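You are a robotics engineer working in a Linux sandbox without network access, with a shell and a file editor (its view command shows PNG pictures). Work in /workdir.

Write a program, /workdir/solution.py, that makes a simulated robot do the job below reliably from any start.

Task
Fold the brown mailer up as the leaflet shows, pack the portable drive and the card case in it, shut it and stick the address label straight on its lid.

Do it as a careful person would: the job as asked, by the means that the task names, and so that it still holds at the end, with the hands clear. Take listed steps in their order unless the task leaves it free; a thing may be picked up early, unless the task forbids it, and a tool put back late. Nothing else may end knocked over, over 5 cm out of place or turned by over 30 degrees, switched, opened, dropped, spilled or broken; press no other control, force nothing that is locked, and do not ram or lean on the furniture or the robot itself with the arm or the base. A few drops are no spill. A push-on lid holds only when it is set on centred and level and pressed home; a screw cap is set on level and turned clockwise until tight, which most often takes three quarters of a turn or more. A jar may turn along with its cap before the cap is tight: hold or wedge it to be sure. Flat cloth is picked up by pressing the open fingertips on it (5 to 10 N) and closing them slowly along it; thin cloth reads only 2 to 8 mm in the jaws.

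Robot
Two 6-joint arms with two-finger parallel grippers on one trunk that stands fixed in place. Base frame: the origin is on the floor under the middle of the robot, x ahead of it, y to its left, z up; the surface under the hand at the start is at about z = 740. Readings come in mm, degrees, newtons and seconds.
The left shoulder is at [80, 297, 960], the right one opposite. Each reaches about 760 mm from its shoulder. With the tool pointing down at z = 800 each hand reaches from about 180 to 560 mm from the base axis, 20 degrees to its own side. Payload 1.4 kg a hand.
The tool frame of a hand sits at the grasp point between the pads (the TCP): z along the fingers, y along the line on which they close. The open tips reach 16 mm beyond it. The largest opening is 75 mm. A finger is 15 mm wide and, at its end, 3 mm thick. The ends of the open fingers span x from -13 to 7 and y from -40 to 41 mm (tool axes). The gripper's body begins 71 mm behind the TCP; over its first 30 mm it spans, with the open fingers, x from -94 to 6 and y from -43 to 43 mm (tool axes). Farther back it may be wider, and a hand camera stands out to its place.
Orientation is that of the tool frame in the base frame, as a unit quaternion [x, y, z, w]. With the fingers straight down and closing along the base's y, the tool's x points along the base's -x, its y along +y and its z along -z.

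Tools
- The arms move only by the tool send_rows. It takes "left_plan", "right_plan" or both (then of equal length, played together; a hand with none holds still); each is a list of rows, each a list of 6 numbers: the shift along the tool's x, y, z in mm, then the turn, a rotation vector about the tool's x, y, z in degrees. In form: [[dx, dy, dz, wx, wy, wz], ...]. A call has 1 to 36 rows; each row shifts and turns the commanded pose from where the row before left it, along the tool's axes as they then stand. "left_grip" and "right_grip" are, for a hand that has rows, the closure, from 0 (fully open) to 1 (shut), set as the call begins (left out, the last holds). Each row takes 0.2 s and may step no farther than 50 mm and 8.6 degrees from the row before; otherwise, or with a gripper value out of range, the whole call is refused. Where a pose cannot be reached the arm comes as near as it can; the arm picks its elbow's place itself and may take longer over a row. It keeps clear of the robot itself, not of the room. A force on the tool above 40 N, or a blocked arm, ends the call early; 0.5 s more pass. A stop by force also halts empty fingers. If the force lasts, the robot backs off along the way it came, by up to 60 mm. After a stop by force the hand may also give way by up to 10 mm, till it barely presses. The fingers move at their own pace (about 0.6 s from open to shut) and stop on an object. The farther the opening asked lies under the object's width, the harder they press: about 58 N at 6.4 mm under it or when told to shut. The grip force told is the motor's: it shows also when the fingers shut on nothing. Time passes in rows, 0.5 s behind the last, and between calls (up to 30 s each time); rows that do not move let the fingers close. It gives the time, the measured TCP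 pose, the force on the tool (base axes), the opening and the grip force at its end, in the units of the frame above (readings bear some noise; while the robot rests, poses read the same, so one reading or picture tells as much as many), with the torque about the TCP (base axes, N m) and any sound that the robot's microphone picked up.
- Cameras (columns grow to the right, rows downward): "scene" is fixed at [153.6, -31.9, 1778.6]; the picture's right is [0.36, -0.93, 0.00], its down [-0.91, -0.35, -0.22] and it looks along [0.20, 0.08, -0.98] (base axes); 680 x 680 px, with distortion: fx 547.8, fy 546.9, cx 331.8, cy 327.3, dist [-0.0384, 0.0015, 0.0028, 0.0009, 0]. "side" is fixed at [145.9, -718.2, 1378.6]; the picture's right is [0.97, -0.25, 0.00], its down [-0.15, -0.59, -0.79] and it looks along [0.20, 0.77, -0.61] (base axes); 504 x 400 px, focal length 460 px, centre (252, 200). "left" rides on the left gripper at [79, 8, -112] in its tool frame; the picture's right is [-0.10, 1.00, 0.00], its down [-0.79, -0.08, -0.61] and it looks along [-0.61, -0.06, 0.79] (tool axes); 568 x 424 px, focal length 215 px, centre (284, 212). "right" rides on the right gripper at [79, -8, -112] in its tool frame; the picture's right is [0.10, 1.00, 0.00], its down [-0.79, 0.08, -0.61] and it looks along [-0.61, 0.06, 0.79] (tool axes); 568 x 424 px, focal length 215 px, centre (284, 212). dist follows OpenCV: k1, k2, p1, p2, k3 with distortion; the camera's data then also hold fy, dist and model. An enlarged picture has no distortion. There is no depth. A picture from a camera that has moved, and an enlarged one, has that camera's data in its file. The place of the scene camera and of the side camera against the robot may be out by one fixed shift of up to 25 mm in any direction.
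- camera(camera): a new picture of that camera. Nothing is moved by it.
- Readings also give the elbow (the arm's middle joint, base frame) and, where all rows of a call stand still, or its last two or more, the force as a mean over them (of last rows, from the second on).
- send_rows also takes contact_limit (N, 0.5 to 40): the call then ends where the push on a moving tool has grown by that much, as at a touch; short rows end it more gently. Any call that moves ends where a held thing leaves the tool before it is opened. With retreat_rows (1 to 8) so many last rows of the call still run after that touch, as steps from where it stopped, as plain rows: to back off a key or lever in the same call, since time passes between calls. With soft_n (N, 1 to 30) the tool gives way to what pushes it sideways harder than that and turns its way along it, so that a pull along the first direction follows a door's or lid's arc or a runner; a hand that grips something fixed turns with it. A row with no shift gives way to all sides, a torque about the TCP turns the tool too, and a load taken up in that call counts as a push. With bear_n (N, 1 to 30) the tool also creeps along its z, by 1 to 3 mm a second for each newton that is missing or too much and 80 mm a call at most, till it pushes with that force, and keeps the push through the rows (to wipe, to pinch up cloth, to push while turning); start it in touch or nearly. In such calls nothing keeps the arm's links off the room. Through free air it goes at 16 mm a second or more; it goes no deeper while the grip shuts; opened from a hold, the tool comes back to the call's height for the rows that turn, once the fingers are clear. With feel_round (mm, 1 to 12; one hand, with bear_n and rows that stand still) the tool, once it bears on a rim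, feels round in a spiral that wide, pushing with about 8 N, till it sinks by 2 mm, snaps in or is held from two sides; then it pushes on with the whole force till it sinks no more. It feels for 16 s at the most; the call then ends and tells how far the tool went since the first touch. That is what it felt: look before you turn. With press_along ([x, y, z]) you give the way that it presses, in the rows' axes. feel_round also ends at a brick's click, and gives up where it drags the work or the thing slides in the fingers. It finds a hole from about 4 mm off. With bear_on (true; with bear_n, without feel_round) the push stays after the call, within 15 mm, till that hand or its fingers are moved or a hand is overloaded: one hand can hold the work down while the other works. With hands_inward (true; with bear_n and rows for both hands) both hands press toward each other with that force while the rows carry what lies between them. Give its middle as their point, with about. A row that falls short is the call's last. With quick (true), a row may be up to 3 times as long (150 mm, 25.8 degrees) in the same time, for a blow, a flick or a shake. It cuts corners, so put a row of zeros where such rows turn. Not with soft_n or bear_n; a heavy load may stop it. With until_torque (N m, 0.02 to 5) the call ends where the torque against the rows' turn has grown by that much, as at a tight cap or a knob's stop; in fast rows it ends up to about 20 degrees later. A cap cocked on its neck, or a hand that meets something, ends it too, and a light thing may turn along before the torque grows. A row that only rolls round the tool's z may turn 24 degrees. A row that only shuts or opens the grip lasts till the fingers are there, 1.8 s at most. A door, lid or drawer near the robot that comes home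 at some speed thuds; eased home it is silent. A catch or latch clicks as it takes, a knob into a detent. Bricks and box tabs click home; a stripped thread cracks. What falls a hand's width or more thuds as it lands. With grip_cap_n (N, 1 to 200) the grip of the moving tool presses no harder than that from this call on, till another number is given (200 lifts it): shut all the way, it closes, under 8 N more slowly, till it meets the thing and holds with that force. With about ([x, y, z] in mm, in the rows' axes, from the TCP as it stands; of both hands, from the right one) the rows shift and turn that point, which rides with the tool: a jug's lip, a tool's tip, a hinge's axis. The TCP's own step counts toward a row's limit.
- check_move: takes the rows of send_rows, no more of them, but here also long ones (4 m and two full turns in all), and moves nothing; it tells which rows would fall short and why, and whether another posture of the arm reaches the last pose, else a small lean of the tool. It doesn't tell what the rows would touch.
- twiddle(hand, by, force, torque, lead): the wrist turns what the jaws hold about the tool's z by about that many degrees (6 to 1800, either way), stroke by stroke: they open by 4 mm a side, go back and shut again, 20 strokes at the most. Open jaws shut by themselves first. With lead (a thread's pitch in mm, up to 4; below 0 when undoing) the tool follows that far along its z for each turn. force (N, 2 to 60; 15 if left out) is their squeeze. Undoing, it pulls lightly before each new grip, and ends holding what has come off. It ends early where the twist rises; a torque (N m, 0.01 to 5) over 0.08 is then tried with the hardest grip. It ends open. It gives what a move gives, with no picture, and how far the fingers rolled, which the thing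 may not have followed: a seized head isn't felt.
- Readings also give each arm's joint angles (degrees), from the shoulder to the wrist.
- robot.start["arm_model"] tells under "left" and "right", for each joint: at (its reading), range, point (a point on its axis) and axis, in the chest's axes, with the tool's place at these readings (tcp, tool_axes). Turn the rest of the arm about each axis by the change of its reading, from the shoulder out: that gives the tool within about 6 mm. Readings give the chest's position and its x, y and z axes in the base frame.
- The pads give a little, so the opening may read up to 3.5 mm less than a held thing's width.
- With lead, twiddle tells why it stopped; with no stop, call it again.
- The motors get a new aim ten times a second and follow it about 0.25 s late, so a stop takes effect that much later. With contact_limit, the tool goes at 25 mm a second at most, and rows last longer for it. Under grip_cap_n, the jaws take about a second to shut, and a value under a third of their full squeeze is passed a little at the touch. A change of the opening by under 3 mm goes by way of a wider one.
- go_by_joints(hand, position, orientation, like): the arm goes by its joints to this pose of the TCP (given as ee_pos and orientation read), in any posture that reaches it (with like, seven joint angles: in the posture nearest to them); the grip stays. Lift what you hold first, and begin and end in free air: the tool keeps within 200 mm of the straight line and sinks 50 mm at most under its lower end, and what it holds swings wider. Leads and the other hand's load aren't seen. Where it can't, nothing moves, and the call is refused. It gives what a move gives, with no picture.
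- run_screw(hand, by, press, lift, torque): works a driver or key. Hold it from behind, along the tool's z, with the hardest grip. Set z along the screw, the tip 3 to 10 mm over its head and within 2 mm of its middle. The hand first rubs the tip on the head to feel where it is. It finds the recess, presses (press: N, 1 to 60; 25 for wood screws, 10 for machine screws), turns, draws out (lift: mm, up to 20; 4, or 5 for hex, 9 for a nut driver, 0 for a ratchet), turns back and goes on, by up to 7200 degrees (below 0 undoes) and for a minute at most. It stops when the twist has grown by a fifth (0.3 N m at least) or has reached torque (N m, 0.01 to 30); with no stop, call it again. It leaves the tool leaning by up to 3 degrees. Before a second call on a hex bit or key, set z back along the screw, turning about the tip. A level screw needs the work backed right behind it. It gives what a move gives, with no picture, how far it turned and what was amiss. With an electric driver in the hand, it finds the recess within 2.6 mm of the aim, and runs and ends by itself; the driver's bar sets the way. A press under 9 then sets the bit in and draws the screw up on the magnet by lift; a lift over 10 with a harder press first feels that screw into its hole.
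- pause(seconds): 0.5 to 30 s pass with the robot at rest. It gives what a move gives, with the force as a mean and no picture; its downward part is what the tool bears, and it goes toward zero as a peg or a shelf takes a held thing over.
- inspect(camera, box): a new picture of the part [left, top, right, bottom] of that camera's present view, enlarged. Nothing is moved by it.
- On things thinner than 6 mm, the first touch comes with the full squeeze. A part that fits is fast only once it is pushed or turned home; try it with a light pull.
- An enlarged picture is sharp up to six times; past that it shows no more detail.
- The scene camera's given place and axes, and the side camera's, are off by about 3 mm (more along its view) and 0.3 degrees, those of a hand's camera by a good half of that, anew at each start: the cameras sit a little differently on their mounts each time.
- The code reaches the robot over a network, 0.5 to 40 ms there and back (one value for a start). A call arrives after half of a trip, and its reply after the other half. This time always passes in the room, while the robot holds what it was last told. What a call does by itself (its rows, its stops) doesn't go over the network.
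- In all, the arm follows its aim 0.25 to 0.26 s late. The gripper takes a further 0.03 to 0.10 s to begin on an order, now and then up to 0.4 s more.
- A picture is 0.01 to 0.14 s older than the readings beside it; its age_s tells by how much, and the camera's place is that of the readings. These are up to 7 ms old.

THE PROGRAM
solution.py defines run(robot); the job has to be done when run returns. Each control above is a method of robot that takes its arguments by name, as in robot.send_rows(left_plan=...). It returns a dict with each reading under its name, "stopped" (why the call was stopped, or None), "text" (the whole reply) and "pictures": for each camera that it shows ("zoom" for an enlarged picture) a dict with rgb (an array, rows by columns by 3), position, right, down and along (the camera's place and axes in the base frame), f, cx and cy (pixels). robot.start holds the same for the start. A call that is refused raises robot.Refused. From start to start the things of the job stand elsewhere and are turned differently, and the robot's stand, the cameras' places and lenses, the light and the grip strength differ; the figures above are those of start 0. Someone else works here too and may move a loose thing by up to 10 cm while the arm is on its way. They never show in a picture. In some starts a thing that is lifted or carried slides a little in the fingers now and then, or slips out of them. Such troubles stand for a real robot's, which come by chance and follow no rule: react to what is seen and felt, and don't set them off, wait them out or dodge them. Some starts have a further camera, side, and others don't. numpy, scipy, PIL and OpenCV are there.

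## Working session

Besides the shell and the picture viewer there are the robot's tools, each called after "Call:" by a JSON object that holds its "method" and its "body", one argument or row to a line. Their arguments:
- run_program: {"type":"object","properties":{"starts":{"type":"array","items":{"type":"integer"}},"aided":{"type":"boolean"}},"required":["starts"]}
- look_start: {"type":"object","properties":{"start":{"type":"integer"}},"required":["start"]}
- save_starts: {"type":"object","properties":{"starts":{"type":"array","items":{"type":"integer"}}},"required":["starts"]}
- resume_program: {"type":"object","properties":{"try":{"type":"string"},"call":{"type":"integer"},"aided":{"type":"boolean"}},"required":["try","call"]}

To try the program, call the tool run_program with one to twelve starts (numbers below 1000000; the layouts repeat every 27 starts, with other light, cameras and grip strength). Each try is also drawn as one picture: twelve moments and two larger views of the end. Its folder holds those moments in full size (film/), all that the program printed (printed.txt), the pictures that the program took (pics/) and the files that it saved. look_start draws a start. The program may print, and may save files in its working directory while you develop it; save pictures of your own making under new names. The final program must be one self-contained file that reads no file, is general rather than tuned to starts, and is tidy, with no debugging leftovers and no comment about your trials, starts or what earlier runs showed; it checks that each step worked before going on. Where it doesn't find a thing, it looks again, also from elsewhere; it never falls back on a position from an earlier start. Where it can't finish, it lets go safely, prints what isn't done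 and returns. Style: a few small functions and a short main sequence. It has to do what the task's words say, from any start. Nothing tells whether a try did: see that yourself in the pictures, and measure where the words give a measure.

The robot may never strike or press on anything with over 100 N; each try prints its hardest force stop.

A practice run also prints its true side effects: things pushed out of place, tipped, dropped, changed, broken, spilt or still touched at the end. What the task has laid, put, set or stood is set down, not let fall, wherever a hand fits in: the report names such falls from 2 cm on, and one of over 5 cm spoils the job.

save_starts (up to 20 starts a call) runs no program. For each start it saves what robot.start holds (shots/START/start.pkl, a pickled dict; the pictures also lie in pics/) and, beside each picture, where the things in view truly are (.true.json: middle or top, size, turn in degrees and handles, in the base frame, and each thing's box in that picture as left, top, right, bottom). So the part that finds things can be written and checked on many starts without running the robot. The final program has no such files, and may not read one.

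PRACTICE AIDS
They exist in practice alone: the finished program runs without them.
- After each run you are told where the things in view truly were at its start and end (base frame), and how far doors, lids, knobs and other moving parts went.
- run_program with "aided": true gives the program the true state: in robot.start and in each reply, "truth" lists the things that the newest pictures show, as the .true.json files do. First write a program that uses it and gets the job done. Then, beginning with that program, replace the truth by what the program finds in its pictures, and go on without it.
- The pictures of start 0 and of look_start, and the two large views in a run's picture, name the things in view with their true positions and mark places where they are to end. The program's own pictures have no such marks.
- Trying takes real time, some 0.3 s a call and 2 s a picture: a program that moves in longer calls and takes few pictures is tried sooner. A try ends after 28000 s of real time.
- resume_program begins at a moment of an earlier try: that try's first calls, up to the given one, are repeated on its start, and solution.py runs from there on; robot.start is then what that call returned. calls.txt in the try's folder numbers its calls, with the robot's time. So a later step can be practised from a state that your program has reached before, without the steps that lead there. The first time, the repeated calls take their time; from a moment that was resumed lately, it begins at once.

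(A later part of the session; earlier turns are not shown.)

```bash
cd /workdir; cat dev/c_arm.py dev/d_rig.py
```

```text
# ---------------------------------------------------------------- the arms

WRIST = vec(44.1, 0, 166.3)
TIP = vec(0, 0, 16)
AXES = (2, 1, 1, 1, 0, 2)
STIFFNESS = vec(250, 450, 300, 18, 14, 7) * 1000 * np.radians(1) ** 2
LIMITS = np.array([(-140, 140), (-88, 118), (16, 175), (-88, 88), (-88, 88), (-118, 118)], float)


def hand(x, y, z, heading=0.0, lean_x=0.0, lean_y=0.0):
    """A tool pose by its fingertips' place, the heading of the fingers' broad side and the hand's lean."""
    R = turn((-lean_y, lean_x, 0)) @ turn(Z * heading) @ DOWN
    return pose(vec(x, y, z) - R @ TIP, R)


def hand_values(T):
    up = -T[:3, 2]
    lean = unit(up[:2]) * np.degrees(np.arccos(np.clip(up[2], -1, 1)))
    return vec(*apply(T, TIP), heading_of(turn((lean[1], -lean[0], 0)) @ T[:3, :3] @ DOWN), *lean)


def joints_for(s, T):
    """Joint angles (azimuth, shoulder, elbow, pitch, yaw, roll) that put hand s at the poses T."""
    wrist = T[:, :3, 3] - T[:, :3, :3] @ WRIST - vec(60, 300 * s, 960)
    azimuth = np.degrees(np.arctan2(wrist[:, 1], wrist[:, 0]))
    M = Rotation.from_euler("z", -azimuth[:, None], degrees=True).as_matrix() @ T[:, :3, :3]
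    pitch = np.degrees(np.arctan2(M[:, 0, 2], M[:, 2, 2])) % 360
    yaw = -np.degrees(np.arcsin(np.clip(M[:, 1, 2], -1, 1)))
    roll = np.degrees(np.arctan2(M[:, 1, 0], M[:, 1, 1]))
    out, up = np.hypot(wrist[:, 0], wrist[:, 1]) - 20 - 74 * sind(pitch), wrist[:, 2] - 74 * cosd(pitch)
    reach = np.hypot(out, up)
    bend = np.degrees(np.arccos(np.clip((reach ** 2 - 264 ** 2 - 252.25 ** 2) / (2 * 264 * 252.25), -1, 1)))
    shoulder = np.degrees(np.arctan2(out, up) - np.arctan2(252.25 * sind(bend), 264 + 252.25 * cosd(bend)))
    elbow = bend + 13.76 - np.maximum(reach - 516.25, 0)
    return np.stack([azimuth, shoulder, elbow, pitch - shoulder - bend - 13.76, yaw, roll], 1)


def joint_room(s, T):
    """How far the joints stay from their ends at each of the poses T."""
    q = joints_for(s, np.array(T))
    return np.minimum(q - LIMITS[:, 0], LIMITS[:, 1] - q).min(1)


def joint_frames(s, T):
    q = joints_for(s, T[None])[0]
    steps = [pose((60, 300 * s, 960), turn(Z * q[0])), pose(20 * X, turn(Y * q[1])),
             pose(264 * Z, turn(Y * (q[2] - 13.76))), pose(252.25 * Z, turn(Y * (q[3] + 13.76))),
             pose(74 * Z, turn(X * q[4])), pose(R=turn(Z * q[5]))]
    return list(accumulate(steps, np.matmul))


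def twist(axis, point, centre):
    return np.r_[np.radians(np.cross(axis, centre - point)), axis]


# What an arm's readings may miss: joint offsets, sag, shift and tilt of its mount, shift of its camera.
FAULT_MEAN = {s: np.zeros(19) for s in (1, -1)}
FAULT_SIGMA = np.r_[1, 1, 1, 2, 1.2, 1.5, 0.3, 0.3, 1, 0.5, 0.5, 7, 3, 3, 0.6, 0.8, 1.5, 1.5, 1.5]


def fault_effects(s, T, camera=False):
    """How each fault shifts and turns the tool (or its camera) about the TCP."""
    frames, tcp = joint_frames(s, T), T[:3, 3]
    weight = apply(T, (-54, 0, -126))
    joints = [twist(F[:3, axis], F[:3, 3], tcp) for F, axis in zip(frames, AXES)]
    sag = [j * (np.cross(F[:3, 3] - weight, Z) @ j[3:]) / 100 for F, j in zip(frames[1:], joints[1:])]
    tilt = [twist(axis, frames[0][:3, 3], tcp) for axis in (X, Y)]
    return np.vstack([joints, sag, np.eye(3, 6), tilt, np.c_[T[:3, :3].T * camera, np.zeros((3, 3))]]).T


def nudged(T, change, centre):
    return pose(change[:3]) @ about(centre, change[3:]) @ T


def give(s, T, force):
    """How far the command must lie beyond pose T (shift and turn) for the fingertips to push with this force."""
    joints = np.array([twist(F[:3, axis], F[:3, 3], apply(T, TIP)) for F, axis in zip(joint_frames(s, T), AXES)])
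    return (joints[:, :3] @ force / STIFFNESS) @ joints


def corners(x, y, z):
    return np.array(list(product(x, y, z)), float)


def hand_parts(s, opening):
    """Corner points, in the tool frame, of convex parts that together hold the hand; the last two are its camera."""
    sections = [(16, -6, 2.5), (-14, -32, 7), (-35, -50, 15), (-52, -95, 23), (-72, -95, 38)]
    parts = []
    for side in (1, -1):
        rings = [corners((6, x), (side * opening / 2, side * (opening / 2 + t)), [z]) for z, x, t in sections]
        parts += [np.vstack(rings[:3]), np.vstack(rings[2:])]
    return parts + [corners((-95, 6), (-50, 50), (-71, -101)), corners((-80, -8), (-36, 36), (-101, -200)),
                    corners((-10, 80), (-5 + 5 * s, 5 + 5 * s), (-125, -142)),
                    corners((72, 103), (8 * s - 14, 8 * s + 14), (-112, -144))]


# The upper arm, the forearm, the wrist and its motor, each in the frame of its joint.
LINKS = [(1, corners((-45, 45), (-45, 45), (-45, 309))), (2, corners((-38, 38), (-38, 38), (-38, 285))),
         (3, corners((-32, 32), (-38, 38), (-32, 106))), (3, corners((-102, -25), (-31, 31), (25, 106)))]


def arm_parts(s, T, opening):
    frames = joint_frames(s, T)
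    return [apply(T, part) for part in hand_parts(s, opening)] + [apply(frames[i], part) for i, part in LINKS]


CHEST = corners((-100, 150), (-400, 400), (860, 897))
SKIN = {s: np.vstack([(a + b) / 2 for part in hand_parts(s, 0)[4:] for a, b in product(part, part)]) for s in HAND}


def room(s, poses):
    """The least of the joints' room (degrees) and a third of the hand's distance from the chest, at each pose."""
    poses = np.array(poses)
    skin = SKIN[s] @ poses[:, :3, :3].transpose(0, 2, 1) + poses[:, None, :3, 3]
    outside = np.maximum(skin - CHEST.max(0), CHEST.min(0) - skin).max(2).min(1)
    return np.minimum(joint_room(s, poses), outside / 3)


def within_reach(s, T, wanted=6.0):
    """T, leant forward or back about the fingertips by as little as the arm needs."""
    leans = np.array(sorted(range(-30, 31, 2), key=abs))
    poses = [about(apply(T, TIP), Y * lean) @ T for lean in leans]
    return poses[np.argmax(np.minimum(room(s, poses), wanted))]


# ---------------------------------------------------------------- the robot, and what it believes

class Stuck(Exception):
    """A step could not be brought to its end."""


FAULTS = {1: slice(0, 19), -1: slice(19, 38), "scene": slice(38, 44), "mailer": slice(44, 47)}


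class Rig:
    """Moves the hands to true poses; keeps one Gaussian belief about the arms' faults, the scene camera's
    and the mailer's place, and refines it with every picture."""

    def __init__(self, robot):
        self.robot, self.reply = robot, robot.start
        self.scene = View(robot.start["pictures"]["scene"])
        self.aim = {s: self.reading(s) for s in HAND}
        self.mean = np.r_[FAULT_MEAN[1], FAULT_MEAN[-1], np.zeros(9)]
        self.cov = np.diag(np.r_[FAULT_SIGMA, FAULT_SIGMA, 12, 12, 12, 0.3, 0.3, 0.3, 30, 30, 10] ** 2)
        self.angles = {name: 0.0 for name in PANELS if name != "floor"}

    @property
    def mailer(self):
        return on_table(*self.mean[FAULTS["mailer"]])

    def reading(self, s):
        quaternion = self.reply[HAND[s] + "_orientation"]
        return pose(self.reply[HAND[s] + "_ee_pos"], Rotation.from_quat(quaternion).as_matrix())

    def opening(self, s):
        return self.reply[HAND[s] + "_grip_width"]

    def corrected(self, s, T, sign=1):
        return nudged(T, sign * fault_effects(s, T) @ self.mean[FAULTS[s]], T[:3, 3])

    def where(self, s):
        return self.corrected(s, self.reading(s))

    def aimed(self, s):
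        return self.corrected(s, self.aim[s])

    def at(self, s, x, y, z, heading=0.0, lean_x=0.0, lean_y=0.0):
        """A pose in the mailer's frame, given as for the left hand and mirrored for the right."""
        return within_reach(s, self.mailer @ hand(x, s * y, z, s * heading, lean_x, s * lean_y))

    def row_poses(self, paths, step):
        """Poses, row by row, through each hand's waypoints; the hands pass their waypoints together."""
        last = {s: hand_values(self.aim[s]) for s in paths}
        poses = {s: [] for s in paths}
        for i in range(max(map(len, paths.values()))):
            goal = {s: hand_values(self.corrected(s, path[min(i, len(path) - 1)], -1)) for s, path in paths.items()}
            change = np.array([goal[s] - last[s] for s in paths])
            turning = np.hypot(change[:, 3], np.linalg.norm(change[:, 4:], axis=1)).max()
            n = int(max(np.linalg.norm(change[:, :3], axis=1).max() / step, turning / 6.5)) + 1
            for s in paths:
                poses[s] += [hand(*values) for values in np.linspace(last[s], goal[s], n + 1)[1:]]
            last = goal
        return poses

    def move(self, paths, step=40, grip=None, wait=0, **extra):
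        """Takes each hand along its path in rows of this many mm, after setting its grip."""
        poses = self.row_poses(paths, step)
        for s in paths:
            poses[s] += [poses[s][-1]] * wait
            if joint_room(s, poses[s]).min() < 0:
                raise Stuck(f"a pose lies beyond the {HAND[s]} arm's reach")
        for first in range(0, len(poses[s]), 36):
            orders = {}
            for s in paths:
                way = [self.aim[s]] + poses[s][first:first + 36]
                rows = [inv(a) @ b for a, b in zip(way, way[1:])]
                orders[HAND[s] + "_plan"] = [np.r_[row[:3, 3], turn_of(row)].tolist() for row in rows]
                self.aim[s] = way[-1]
                if grip is not None:
                    orders[HAND[s] + "_grip"] = float(grip)
            self.reply = self.robot.send_rows(**orders, **extra)
            if self.reply["stopped"] or "out of reach" in self.reply["text"]:
                self.aim.update({s: self.reading(s) for s in paths})
                raise Stuck(self.reply["stopped"] or "a hand fell short of its aim")

    def grip(self, s, closure, force=200):
        self.move({s: [self.aimed(s)]}, grip=closure, wait=5, grip_cap_n=force)

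    def touch(self, s, T, start=7.0, lowest=-9.0):
        """Lowers the hand from above T till it bears on something. Returns T at the height of that touch."""
        for height in np.arange(start, lowest, -2.0):
            self.move({s: [pose(height * Z) @ T]}, step=15)
            if self.reply[HAND[s] + "_wrist_force"][2] > 4.5:
                break
        return pose((self.where(s)[2, 3] - T[2, 3]) * Z) @ T

    def pushing(self, s, T, force):
        """The aim that presses the fingertips, held at T, with this force (mailer's axes, mirrored for the right)."""
        return nudged(T, give(s, T, self.mailer[:3, :3] @ (vec(1, s, 1) * force)), apply(T, TIP))

    def view(self, camera, centre=None, radius=300):
        """A new picture: of a hand's camera, or of the scene camera enlarged round a point."""
        if camera in HAND:
            view = View(self.robot.camera(camera=HAND[camera])["pictures"][HAND[camera]])
        else:
            centre = apply(self.mailer, (60, 0, 40)) if centre is None else centre
            half = radius * self.scene.f[0] / np.linalg.norm(centre - self.scene.T[:3, 3])
            middle = np.clip(self.scene.project(centre), half, np.array(self.scene.rgb.shape[1::-1]) - half)
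            box = np.r_[middle - half, middle + half].round().astype(int).tolist()
            view = View(self.robot.inspect(camera="scene", box=box)["pictures"]["zoom"])
        view.camera, view.read = camera, view.T
        view.centre_of_turn = (self.reading(camera) if camera in HAND else view.T)[:3, 3]
        view.effects = np.zeros((6, len(self.mean)))
        view.effects[:, FAULTS[camera]] = fault_effects(camera, self.reading(camera), True) if camera in HAND else np.eye(6)
        view.T = nudged(view.read, view.effects @ self.mean, view.centre_of_turn)
        for s in HAND:
            parts = arm_parts(s, self.where(s), self.opening(s))
            view.hide(parts[:6] if s == camera else parts, 5)
        view.hide([CHEST], 5)
        return view

    def look(self, cameras, moved=3.0, bent=(), guesses=({},)):
        """Fits the mailer to new pictures. It may have moved by so much, and the bent creases may be far off
        their last angle or one of the guesses. Returns the share of its outline that was found."""
        views = [self.view(camera) for camera in cameras]
        self.cov[FAULTS["mailer"], FAULTS["mailer"]] += np.diag([moved, moved, moved / 3]) ** 2
        H = np.vstack([view.effects for view in views] + [np.eye(len(self.mean))[FAULTS["mailer"]]])
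        play = [vec(0.8, 0.8, 0.8, 0.35, 0.35, 0.25) * (1 if c in HAND else 0.05) for c in cameras]
        spread = H @ self.cov @ H.T + np.diag(np.r_[np.concatenate(play), 0, 0, 0] ** 2)
        prior = block_diag(spread, np.diag([12.0 if name in bent else 1.0 for name in self.angles]) ** 2)
        expected, n = H @ self.mean, len(H)
        fits = []
        for guess in guesses:
            angles = {**self.angles, **guess}

            def model(x):
                z = expected + x[:n]
                places = [inv(nudged(v.read, z[6 * i:6 * i + 6], v.centre_of_turn)) @ on_table(*z[-3:])
                          for i, v in enumerate(views)]
                return places, {name: angle + change for (name, angle), change in zip(angles.items(), x[n:])}

            x, cov, share = fit_outline(views, model, prior, (20, 12, 7, 4, 2.5, 2), np.zeros(len(prior)))
            fits.append((share, x[:n], cov[:n, :n], model(x)[1]))
        share, x, cov, angles = max(fits, key=lambda fit: fit[0])
        if share > 0.5:
            gain = self.cov @ H.T @ np.linalg.inv(spread)
            self.mean, self.cov = self.mean + gain @ x, self.cov - gain @ (spread - cov) @ gain.T
            self.angles = angles
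        for view in views:
            view.T = nudged(view.read, view.effects @ self.mean, view.centre_of_turn)
        self.views = views
        return share
```

```bash
cd /workdir; cat dev/f_fold.py dev/z_dev.py dev/x7.py; cat build.py
```

```text
# ---------------------------------------------------------------- folding

READY = (-20, 230, 130, -60, 0, 10)
PRESS = 20.0


def go(rig, s, *places, **options):
    rig.move({s: [rig.at(s, *place) for place in places]}, **options)


def raised(T, height):
    return pose(height * Z) @ T


def hold_down(rig, s, x, y, *lean, grip=1.0, force=PRESS):
    """Pins the card to the table with the fingertips; returns the pose in which they touch it."""
    go(rig, s, (x, y, 70, *lean), (x, y, 25, *lean), grip=grip)
    T = rig.touch(s, rig.at(s, x, y, 3, *lean))
    rig.move({s: [rig.pushing(s, T, -force * Z)]}, step=12)
    return T


def let_up(rig, s, pin):
    rig.move({s: [pin, raised(pin, 12)]}, step=10)
    rig.move({s: [raised(pin, 70)]})


def scoop(rig, s, pin, x, crease, edge, lean_x, push):
    """Bends a flat flap up: one pad slides along the table to its edge, pushes on it and takes it along."""
    length = edge - crease

    def pad(angle, out=0.0, up=0.0):
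        place = (x, crease + length * cosd(angle) + out, length * sind(angle) + up)
        return rig.at(s, *place, 0, lean_x, 14) @ pose((0, -15 * s, 0))

    rig.move({s: [pad(0, 6, 100), pad(0, 6, 20)]}, grip=0.6)
    level = (rig.touch(s, pad(0, 6, 2)) - pad(0, 6))[2, 3]
    counter = {-s: [rig.pushing(-s, pin, (0, -push / 2, -PRESS))]}
    rig.move({s: [rig.pushing(s, pad(0, 0, level), (0, -push, -8))], **counter}, step=8)
    rig.move({s: [rig.pushing(s, pad(0, 0, level + 4), (0, -push, 0))]}, step=1.5)
    rig.move({s: [rig.pushing(s, pad(a, 0, level), (0, -push, 2 - a / 12)) for a in (10, 20, 30, 40, 50)]}, step=3.5)
    rig.move({s: [pad(50), pad(40, 20), pad(40, 30, 50)], -s: [rig.pushing(-s, pin, -PRESS * Z)]}, step=15)


def wing_pinch(rig, s, tipped, back, wing, swivel):
    """The pose that holds a wing at these angles; the pads swivel on it, so that the arm can follow."""
    T = about(vec(-DEPTH, 0, HALF), -Y * tipped) @ folded({"back": back, ("wing", s): wing})["wing", s]
    return rig.mailer @ T @ pose((197, 117 * s, HALF), turn(Z * swivel * s) @ turn(-X * 90 * s) @ DOWN)


def carry_wing(rig, s, *stages, step=14):
    rig.move({s: [wing_pinch(rig, s, *stage) for stage in stages]}, step=step)


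def pinch_wing(rig, s):
    T = wing_pinch(rig, s, 0, 0, 38, 22) @ pose((0, -7 * s, 0))
    beside = pose(rig.mailer[:3, 1] * 50 * s) @ T
    rig.move({s: [raised(beside, 60), beside]}, grip=0.6)
    rig.move({s: [T]}, step=10)
    rig.grip(s, 1, force=15)


def leave_wing(rig, s):
    rig.grip(s, 0.6)
    rig.move({s: [rig.aimed(s) @ pose((0, 0, -60))]}, step=20)


# ================================================================ development harness
import pickle, os, glob, time, traceback
np.set_printoptions(precision=1, suppress=True, linewidth=200)
SHORT={'front wall':'front','back wall':'back','lid':'lid','tuck flap':'flap'}
for _s,_n in ((1,'left '),(-1,'right ')):
    SHORT.update({_n+'front ear':('front ear',_s),_n+'back ear':('back ear',_s),_n+'lid wing':('wing',_s),_n+'outer wall':('outer',_s),_n+'wall top':('top',_s),_n+'inner wall':('inner',_s)})
def nm(k): return k if isinstance(k,str) else ''.join(w[0] for w in k[0].split())+('L' if k[1]>0 else 'R')
class Counter:
    def __init__(s,robot,n=0): s.r=robot; s.n=n; s.start=robot.start; s.Refused=robot.Refused; s.truth={}; s.fresh={}; s.log=[]
    def __getattr__(s,name):
        f=getattr(s.r,name)
        def call(**kw):
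            r=f(**kw); s.n+=1
            for l in r.get('text','').split('\n'):
                if name not in ('camera','inspect') and not l.startswith(('time_s','left_','right_','chest','left joints allow','right joints allow','truth')) and 'mean' not in l and l.strip(): print('  TXT',s.n,l[:250])
            if r.get('pictures'):
                for t in r.get('truth',[]): s.truth[t['name']]=t; s.fresh[t['name']]=t
            return r
        return call
def true_angles(d): return {SHORT[k[13:]]:t['now'] for k,t in d.items() if k[13:] in SHORT and 'now' in t}
def report(rig,tag='',share=None):
    R=rig.robot; ta=true_angles(R.fresh); m=R.fresh.get('brown mailer'); R.fresh={}
    keys=[k for k in rig.angles if (abs(rig.angles[k])>3 or abs(ta.get(k,0))>3) and (share is not None or k in ta and abs(ta[k]-rig.angles[k])>1.5)]
    print(R.n,tag,'' if share is None else 'q%.2f box%s'%(share,rig.mean[44:47].round().astype(int)),'' if not m else 'true %.0f %.0f %.0f %.0f t%s'%(*m['centre'],wrap(m['yaw']+90,180),m['tilt']),' '.join('%s=%.0f/%s'%(nm(k),rig.angles[k],'%.0f'%ta[k] if k in ta else '?') for k in keys))
    return ta
def overlay(rig,v,scale=1):
    im=v.rgb[...,::-1].astype(np.float32); im=np.clip(im*110/im.mean(),0,255).astype(np.uint8); raw=im.copy()
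    poses=folded(rig.angles); T=inv(v.T)@rig.mailer
    for n,p in PANELS.items():
        P=apply(T@poses[n],p[3])
        if P[:,2].min()>10: cv2.polylines(im,[(np.clip(v.pixels(P),-5000,5000)*16).astype(np.int32)],True,(0,255,0),1,cv2.LINE_AA,4)
    cs,_=cv2.findContours((v.clear<.5).astype(np.uint8),cv2.RETR_LIST,cv2.CHAIN_APPROX_SIMPLE); cv2.drawContours(im,cs,-1,(0,0,255),1)
    return raw,im
_look=Rig.look
def dev_look(rig,cameras,*a,tag='look',**kw):
    before=(rig.mean.copy(),rig.cov.copy(),dict(rig.angles))
    share=_look(rig,cameras,*a,**kw); fresh=dict(rig.robot.fresh); ta=report(rig,tag+str(list(cameras)),share)
    for v in rig.views:
        raw,im=overlay(rig,v); cv2.imwrite('o%03d_%s.jpg'%(rig.robot.n,v.camera),im); cv2.imwrite('r%03d_%s.jpg'%(rig.robot.n,v.camera),raw)
    if globals().get('CHEAT'): rig.angles.update(ta)
    return share
Rig.look=dev_look
def peek(rig,tag='',cams=('side',),radius=260):
    """picture + truth only"""
    R=rig.robot
    for c in cams:
        if c=='side': im=R.camera(camera='side')['pictures']['side']['rgb']
        elif c=='sidez':
            v=View(pickle.load(open('/workdir/shots/%d/start.pkl'%START,'rb'))['pictures']['side']); C=apply(rig.mailer,(30,0,70)); m=v.project(C); h=radius*v.f[0]/np.linalg.norm(C-v.T[:3,3])
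            im=R.inspect(camera='side',box=[max(0,int(m[0]-h)),max(0,int(m[1]-h*.8)),min(504,int(m[0]+h)),min(400,int(m[1]+h*.8))])['pictures']['zoom']['rgb']
        else: im=rig.view(c,radius=radius).rgb
        im=im[...,::-1].astype(np.float32); cv2.imwrite('r%03d_%s.jpg'%(R.n,c),np.clip(im*110/im.mean(),0,255).astype(np.uint8))
    ta=report(rig,tag); rig.angles.update(ta)
def say(rig,s,tag=''):
    v=hand_values(inv(rig.mailer)@rig.where(s))*[1,s,1,s,1,s]; a=hand_values(inv(rig.mailer)@rig.aimed(s))*[1,s,1,s,1,s]
    print(rig.robot.n,tag,HAND[s][0],'at',v,'lag',a-v,'F',np.array(rig.reply[HAND[s]+'_wrist_force']),'w',rig.opening(s))
def ck(rig,name):
    d={k:v for k,v in rig.__dict__.items() if k not in ('robot','views')}; d['n']=rig.robot.n; d['truth']=rig.robot.truth; d['scene']={k:v for k,v in rig.scene.__dict__.items() if k not in ('log','warmth','clear')}
    pickle.dump(d,open('ck_%s.pkl'%name,'wb')); print('CK',name,rig.robot.n)
def load_rig(robot):
    if not RESUME:
        rig=Rig(Counter(robot)); rig.robot.truth={t['name']:t for t in robot.start.get('truth',[])}; return rig
    d=pickle.load(open(RESUME,'rb')); rig=Rig.__new__(Rig); rig.robot=Counter(robot,d.pop('n')); rig.robot.truth=d.pop('truth'); rig.__dict__.update(d); rig.scene=View.__new__(View); rig.scene.__dict__.update(d['scene']); return rig
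def setup(rig):
    m=rig.robot.truth['brown mailer']; rig.mean[44:47]=m['centre'][0]+3,m['centre'][1]-3,m['yaw']+91
    rig.cov[44:47,44:47]=np.diag([8,8,2.])**2
    rig.move({s:[rig.at(s,*READY)] for s in HAND},grip=1)
    rig.look(['scene'])
    for s in HAND:
        for v in ((-20,120,120,-90,0,25),(70,70,100,0,-25,0),(-10,10,90,-45,0,0),(30,60,90,50,0,10)):
            go(rig,s,v); rig.look([s],moved=0)
        go(rig,s,READY)
    print(rig.mean[:19],rig.mean[19:38],rig.mean[38:44],sep='\n')
def closeup(rig,s,tag,box):
    R=rig.robot; im=R.inspect(camera=HAND[s],box=box)['pictures']['zoom']['rgb'][...,::-1].astype(np.float32)
    cv2.imwrite('r%03d_%s.jpg'%(R.n,tag),np.clip(im*110/im.mean(),0,255).astype(np.uint8)); rig.angles.update(report(rig,tag))
def tr(rig,s,tag,cam=None):
    if globals().get('MOCK'): return
    v=hand_values(inv(rig.mailer)@rig.where(s))*[1,s,1,s,1,s]
    peek(rig,'%s %s F%s'%(tag,v.round().astype(int),np.array(rig.reply[HAND[s]+'_wrist_force']).round().astype(int)),[cam or s])
def side(s,outer,rolled): return folded({('outer',s):outer,('top',s):rolled/2,('inner',s):rolled/2})['inner',s]
def raise_side(rig, s, pin, push=9):
    def pad(angle, out=0.0, up=0.0):
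        place = (0, 165 + 63.3 * cosd(angle) + out, 63.3 * sind(angle) + up)
        return rig.at(s, *place, 0, -20, 14) @ pose((0, -15 * s, 0))
    def pinch(outer,rolled):
        return rig.mailer@side(s,outer,rolled)@pose((0,218*s,HALF),turn(Z*20*s)@turn(-X*90*s)@DOWN)
    rig.move({s: [pad(0, 6, 100), pad(0, 6, 20)]}, grip=0.6)
    level = (rig.touch(s, pad(0, 6, 2)) - pad(0, 6))[2, 3]
    rig.move({s: [rig.pushing(s, pad(0, 0, level), (0, -push, -4))], -s: [rig.pushing(-s, pin, (0, -push / 2, -PRESS))]}, step=8)
    rig.move({s: [rig.pushing(s, pad(0, 0, level + 4), (0, -push, 0))]}, step=1.5)
    for a,f,up in ((10,8,0),(20,6,0),(35,4,-2),(50,2.5,-7),(62,1.5,-14),(72,1,-20)):
        rig.move({s: [rig.pushing(s, pad(a, 0, level+up), (0, -f, 0))],-s: [rig.pushing(-s, pin, (0, -f / 2, -PRESS))]}, step=4); tr(rig,s,str(a))
    rig.move({s:[pinch(5,70)]},step=8,grip=1,grip_cap_n=15,wait=4); tr(rig,s,'pinched w%.1f'%rig.opening(s))
    for a in ((25,52),(45,35),(65,22),(85,12),(95,10)): rig.move({s:[pinch(*a)]},step=12); tr(rig,s,str(a))
    rig.move({s:[pinch(70,20),pinch(46,30)]},step=12); rig.grip(s,0.6); rig.move({s:[rig.aimed(s)@pose((0,0,-60))]})
def roll(rig,s):
    def finger(outer,th,w,ly,push=0):
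        T=side(s,outer,th)
        p=apply(T,(0,s*216,HALF-2.5))*[1,s,1]
        return rig.pushing(s,rig.at(s,*p,0,-25,ly),T[:3,2]*[1,s,1]*push)@pose((0,s*(w/2+1.25),0))
    T=finger(36,22,70,30)
    rig.move({s:[raised(pose(rig.mailer[:3,1]*25*s)@T,70),T]},grip=1-70/75,grip_cap_n=200); tr(rig,s,'beside')
    for a in ((46,30,70,30),(65,38,70,22),(85,45,70,15,1),(92,60,70,15,2),(92,75,68,15,2),(92,90,62,12,2),(90,105,57,10),(90,120,52,8),(90,135,44,5),(90,150,34,3),(90,165,22,1),(90,180,10,0)):
        rig.move({s:[finger(*a)]},step=10,grip=1-a[2]/75,grip_cap_n=200); tr(rig,s,str(a[1]),s)
    rig.grip(s,1); tr(rig,s,'squeezed w%.1f'%rig.opening(s)); ck(rig,'squeezed')
    rig.grip(s,0.6); rig.move({s:[rig.aimed(s)@pose((0,0,-90))]})
def run(robot):
    rig=load_rig(robot); s=1
    go(rig,s,READY); go(rig,-s,(-30,150,130,0,-25,25))
    pin=hold_down(rig,-s,0,45,0,-28,25)
    rig.look([s,'scene'])
    raise_side(rig,s,pin)
    rig.look([s,'scene'],bent=[('outer',s),('top',s),('inner',s)],guesses=({('outer',s):45,('top',s):15,('inner',s):15},{})); ck(rig,'raised')
    if rig.angles['outer',s]<15: return
    roll(rig,s)
    rig.look([s,'scene'],bent=['front','back'],guesses=({('outer',s):90,('top',s):90,('inner',s):90,('front ear',s):90,('back ear',s):90,'front':85,'back':85},)); ck(rig,'rolled')
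    peek(rig,'end',['sidez'])
"""build.py exp [try ck]: development build; build.py final: the program alone"""
import sys,glob,pickle,re
core=''.join(open(f).read() for f in sorted(glob.glob('/workdir/dev/[a-h]_*.py')))
if sys.argv[1]=='final': open('/workdir/solution.py','w').write(core)
else:
    res=None; start=10
    if len(sys.argv)>3:
        d=glob.glob('/workdir/runs/%03d_*%s'%(int(sys.argv[2].split(':')[0]),(sys.argv[2].split(':')+[''])[1]))[0]; res=f'{d}/ck_{sys.argv[3]}.pkl'; start=int(re.search(r'start(\d+)',d).group(1))
        print('resume',d.split('/')[-1],pickle.load(open(res[:-4]+'.n','rb')) if False else [l for l in open(d+'/printed.txt') if l.startswith('CK '+sys.argv[3]+' ')])
    elif len(sys.argv)>2: start=int(sys.argv[2])
    open('/workdir/solution.py','w').write(core+f'\nRESUME={res!r}\nSTART={start}\nFROM={(sys.argv[3] if res else None)!r}\n'+open('/workdir/dev/z_dev.py').read()+open(f'/workdir/dev/{sys.argv[1]}.py').read())
```

Call:
{"method": "resume_program", "body": {
  "try": "045_start10",
  "call": 178,
  "aided": true
}}

```text
start 10: the program ran to its end; ended at 248 s after 49 calls; force stops 0; side effects: rp box is still touched; picture: runs/048_start10/film.png
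truly, at the start (base frame, mm): brown mailer middle [397.0, -44.0, 741.0], turned -90.0 degrees; portable drive middle [362.0, 283.0, 749.0], turned -15.0 degrees; brown mailer inside top [401.0, -44.0, 743.0], turned -90.0 degrees; card case middle [584.0, 210.0, 748.0], turned 147.0 degrees; address label middle [527.0, -394.0, 815.0], turned -88.0 degrees; brown mailer right front ear middle [304.0, -166.0, 741.0], turned to -0.0 degrees (shut 90.0, open 0.0); brown mailer front wall middle [304.0, -44.0, 741.0], turned to 0.0 degrees (shut 90.0, open 0.0); brown mailer right outer wall middle [396.0, -174.0, 741.0], turned to 0.0 degrees (shut 90.0, open 0.0); brown mailer right wall top middle [396.0, -209.0, 741.0], turned to 0.0 degrees (shut 90.0, open 0.0); brown mailer right inner wall middle [395.0, -243.0, 741.0], turned to 0.0 degrees (shut 90.0, open 0.0); brown mailer right back ear middle [488.0, -167.0, 741.0], turned to 0.0 degrees (shut 90.0, open 0.0); brown mailer back wall middle [490.0, -45.0, 741.0], turned to -0.0 degrees (shut 90.0, open 0.0); brown mailer left front ear middle [306.0, 79.0, 741.0], turned to -0.0 degrees (shut 90.0, open 0.0); brown mailer left outer wall middle [397.0, 86.0, 741.0], turned to 0.0 degrees (shut 90.0, open 0.0); brown mailer left wall top middle [397.0, 121.0, 741.0], turned to 0.0 degrees (shut 90.0, open 0.0); brown mailer right lid wing middle [581.0, -156.0, 741.0], turned to 0.0 degrees (shut 90.0, open 0.0)
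truly, at the end (base frame, mm): brown mailer middle [408.0, -58.0, 741.0], turned -94.0 degrees; portable drive middle [362.0, 283.0, 749.0], turned -15.0 degrees; brown mailer inside top [412.0, -58.0, 743.0], turned -94.0 degrees; card case middle [584.0, 210.0, 748.0], turned 147.0 degrees; address label middle [527.0, -394.0, 815.0], turned -88.0 degrees; brown mailer right outer wall middle [399.0, -187.0, 742.0], turned to 0.0 degrees (shut 90.0, open 0.0); brown mailer front wall middle [341.0, -53.0, 772.0], turned to 79.5 degrees (shut 90.0, open 0.0); brown mailer right front ear middle [332.0, -176.0, 771.0], turned to -1.0 degrees (shut 90.0, open 0.0); brown mailer back wall middle [482.0, -62.0, 770.0], turned to 65.2 degrees (shut 90.0, open 0.0); brown mailer right back ear middle [474.0, -185.0, 769.0], turned to -0.6 degrees (shut 90.0, open 0.0); brown mailer right wall top middle [397.0, -222.0, 742.0], turned to -0.1 degrees (shut 90.0, open 0.0); brown mailer left lid wing middle [514.0, 45.0, 859.0], turned to 21.3 degrees (shut 90.0, open 0.0); brown mailer left front ear middle [374.0, 43.0, 776.0], turned to 82.4 degrees (shut 90.0, open 0.0); brown mailer right inner wall middle [395.0, -256.0, 742.0], turned to 0.2 degrees (shut 90.0, open 0.0); brown mailer left back ear middle [463.0, 36.0, 780.0], turned to 84.8 degrees (shut 90.0, open 0.0); brown mailer left wall top middle [418.0, 107.0, 742.0], turned to 1.6 degrees (shut 90.0, open 0.0)
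truly, parts that move: brown mailer right front ear turns from 90 (shut) to 0 (open) degrees: -0 at the start, -1.1 to -0 on the way, -1 at the end; brown mailer front wall turns from 90 (shut) to 0 (open) degrees: 0 at the start, 0 to 79.5 on the way, 79.5 at the end; brown mailer right outer wall turns from 90 (shut) to 0 (open) degrees: 0 at the start, 0 to 0 on the way, 0 at the end; brown mailer right wall top turns from 90 (shut) to 0 (open) degrees: 0 at the start, -0.1 to 0 on the way, -0.1 at the end; brown mailer right inner wall turns from 90 (shut) to 0 (open) degrees: 0 at the start, 0 to 0.2 on the way, 0.2 at the end; brown mailer right back ear turns from 90 (shut) to 0 (open) degrees: 0 at the start, -0.6 to 0 on the way, -0.6 at the end; brown mailer back wall turns from 90 (shut) to 0 (open) degrees: -0 at the start, -0 to 65.2 on the way, 65.2 at the end; brown mailer left front ear turns from 90 (shut) to 0 (open) degrees: -0 at the start, -0 to 82.4 on the way, 82.4 at the end
190 look[1, 'scene'] q0.91 box[406 -58  -4] true 407 -58 741 -4 t0 front=80/80 back=65/65 lid=6/6 feL=80/82 beL=85/? wL=21/?
200 10 [ -1 210  14   1 -20  14] F[ 0  8 -1]  true 407 -58 741 -4 t0 feL=80/82
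202 20 [ -1 209  25   0 -20  14] F[ 0  5 -2]  true 407 -58 741 -4 t0 tL=1/5 iL=1/5
204 35 [ -1 206  37   0 -20  13] F[0 4 0]  true 407 -58 741 -4 t0 oL=3/4 tL=5/10 iL=5/9
206 50 [ -1 202  43   0 -20  11] F[1 6 0]  true 407 -58 741 -4 t0 tL=10/13 iL=9/13
208 62 [ -2 177  47   0 -20  15] F[-2  1  0]  true 407 -58 741 -4 t0 oL=4/-0 tL=13/2 iL=13/1
210 72 [ -3 167  46   0 -20  15] F[0 1 0]  true 407 -58 741 -4 t0 
212 pinched w4.0 [  5 174  44   2 -20  14] F[-3  0  0]  true 407 -58 741 -4 t0 
214 (25, 52) [  4 167  65   2 -20  13] F[ 0  0 -1]  true 407 -58 741 -4 t0 
216 (45, 35) [  2 152  85   1 -20  10] F[-1  1  0]  true 408 -58 741 -4 t0 
218 (65, 22) [  4 127 100   0 -20   3] F[-2  2  0]  true 408 -58 741 -4 t0 
220 (85, 12) [  4 100 106  -1 -20  -6] F[-2  1  0]  true 408 -58 741 -4 t0 
222 (95, 10) [  3  83 105  -3 -20 -14] F[-1  3  0]  true 408 -58 741 -4 t0 
227 look[1, 'scene'] q0.90 box[406 -58  -3] true 408 -58 741 -4 t0 front=80/80 back=65/65 lid=6/? feL=82/82 beL=85/85 wL=21/21
CK raised 227
```

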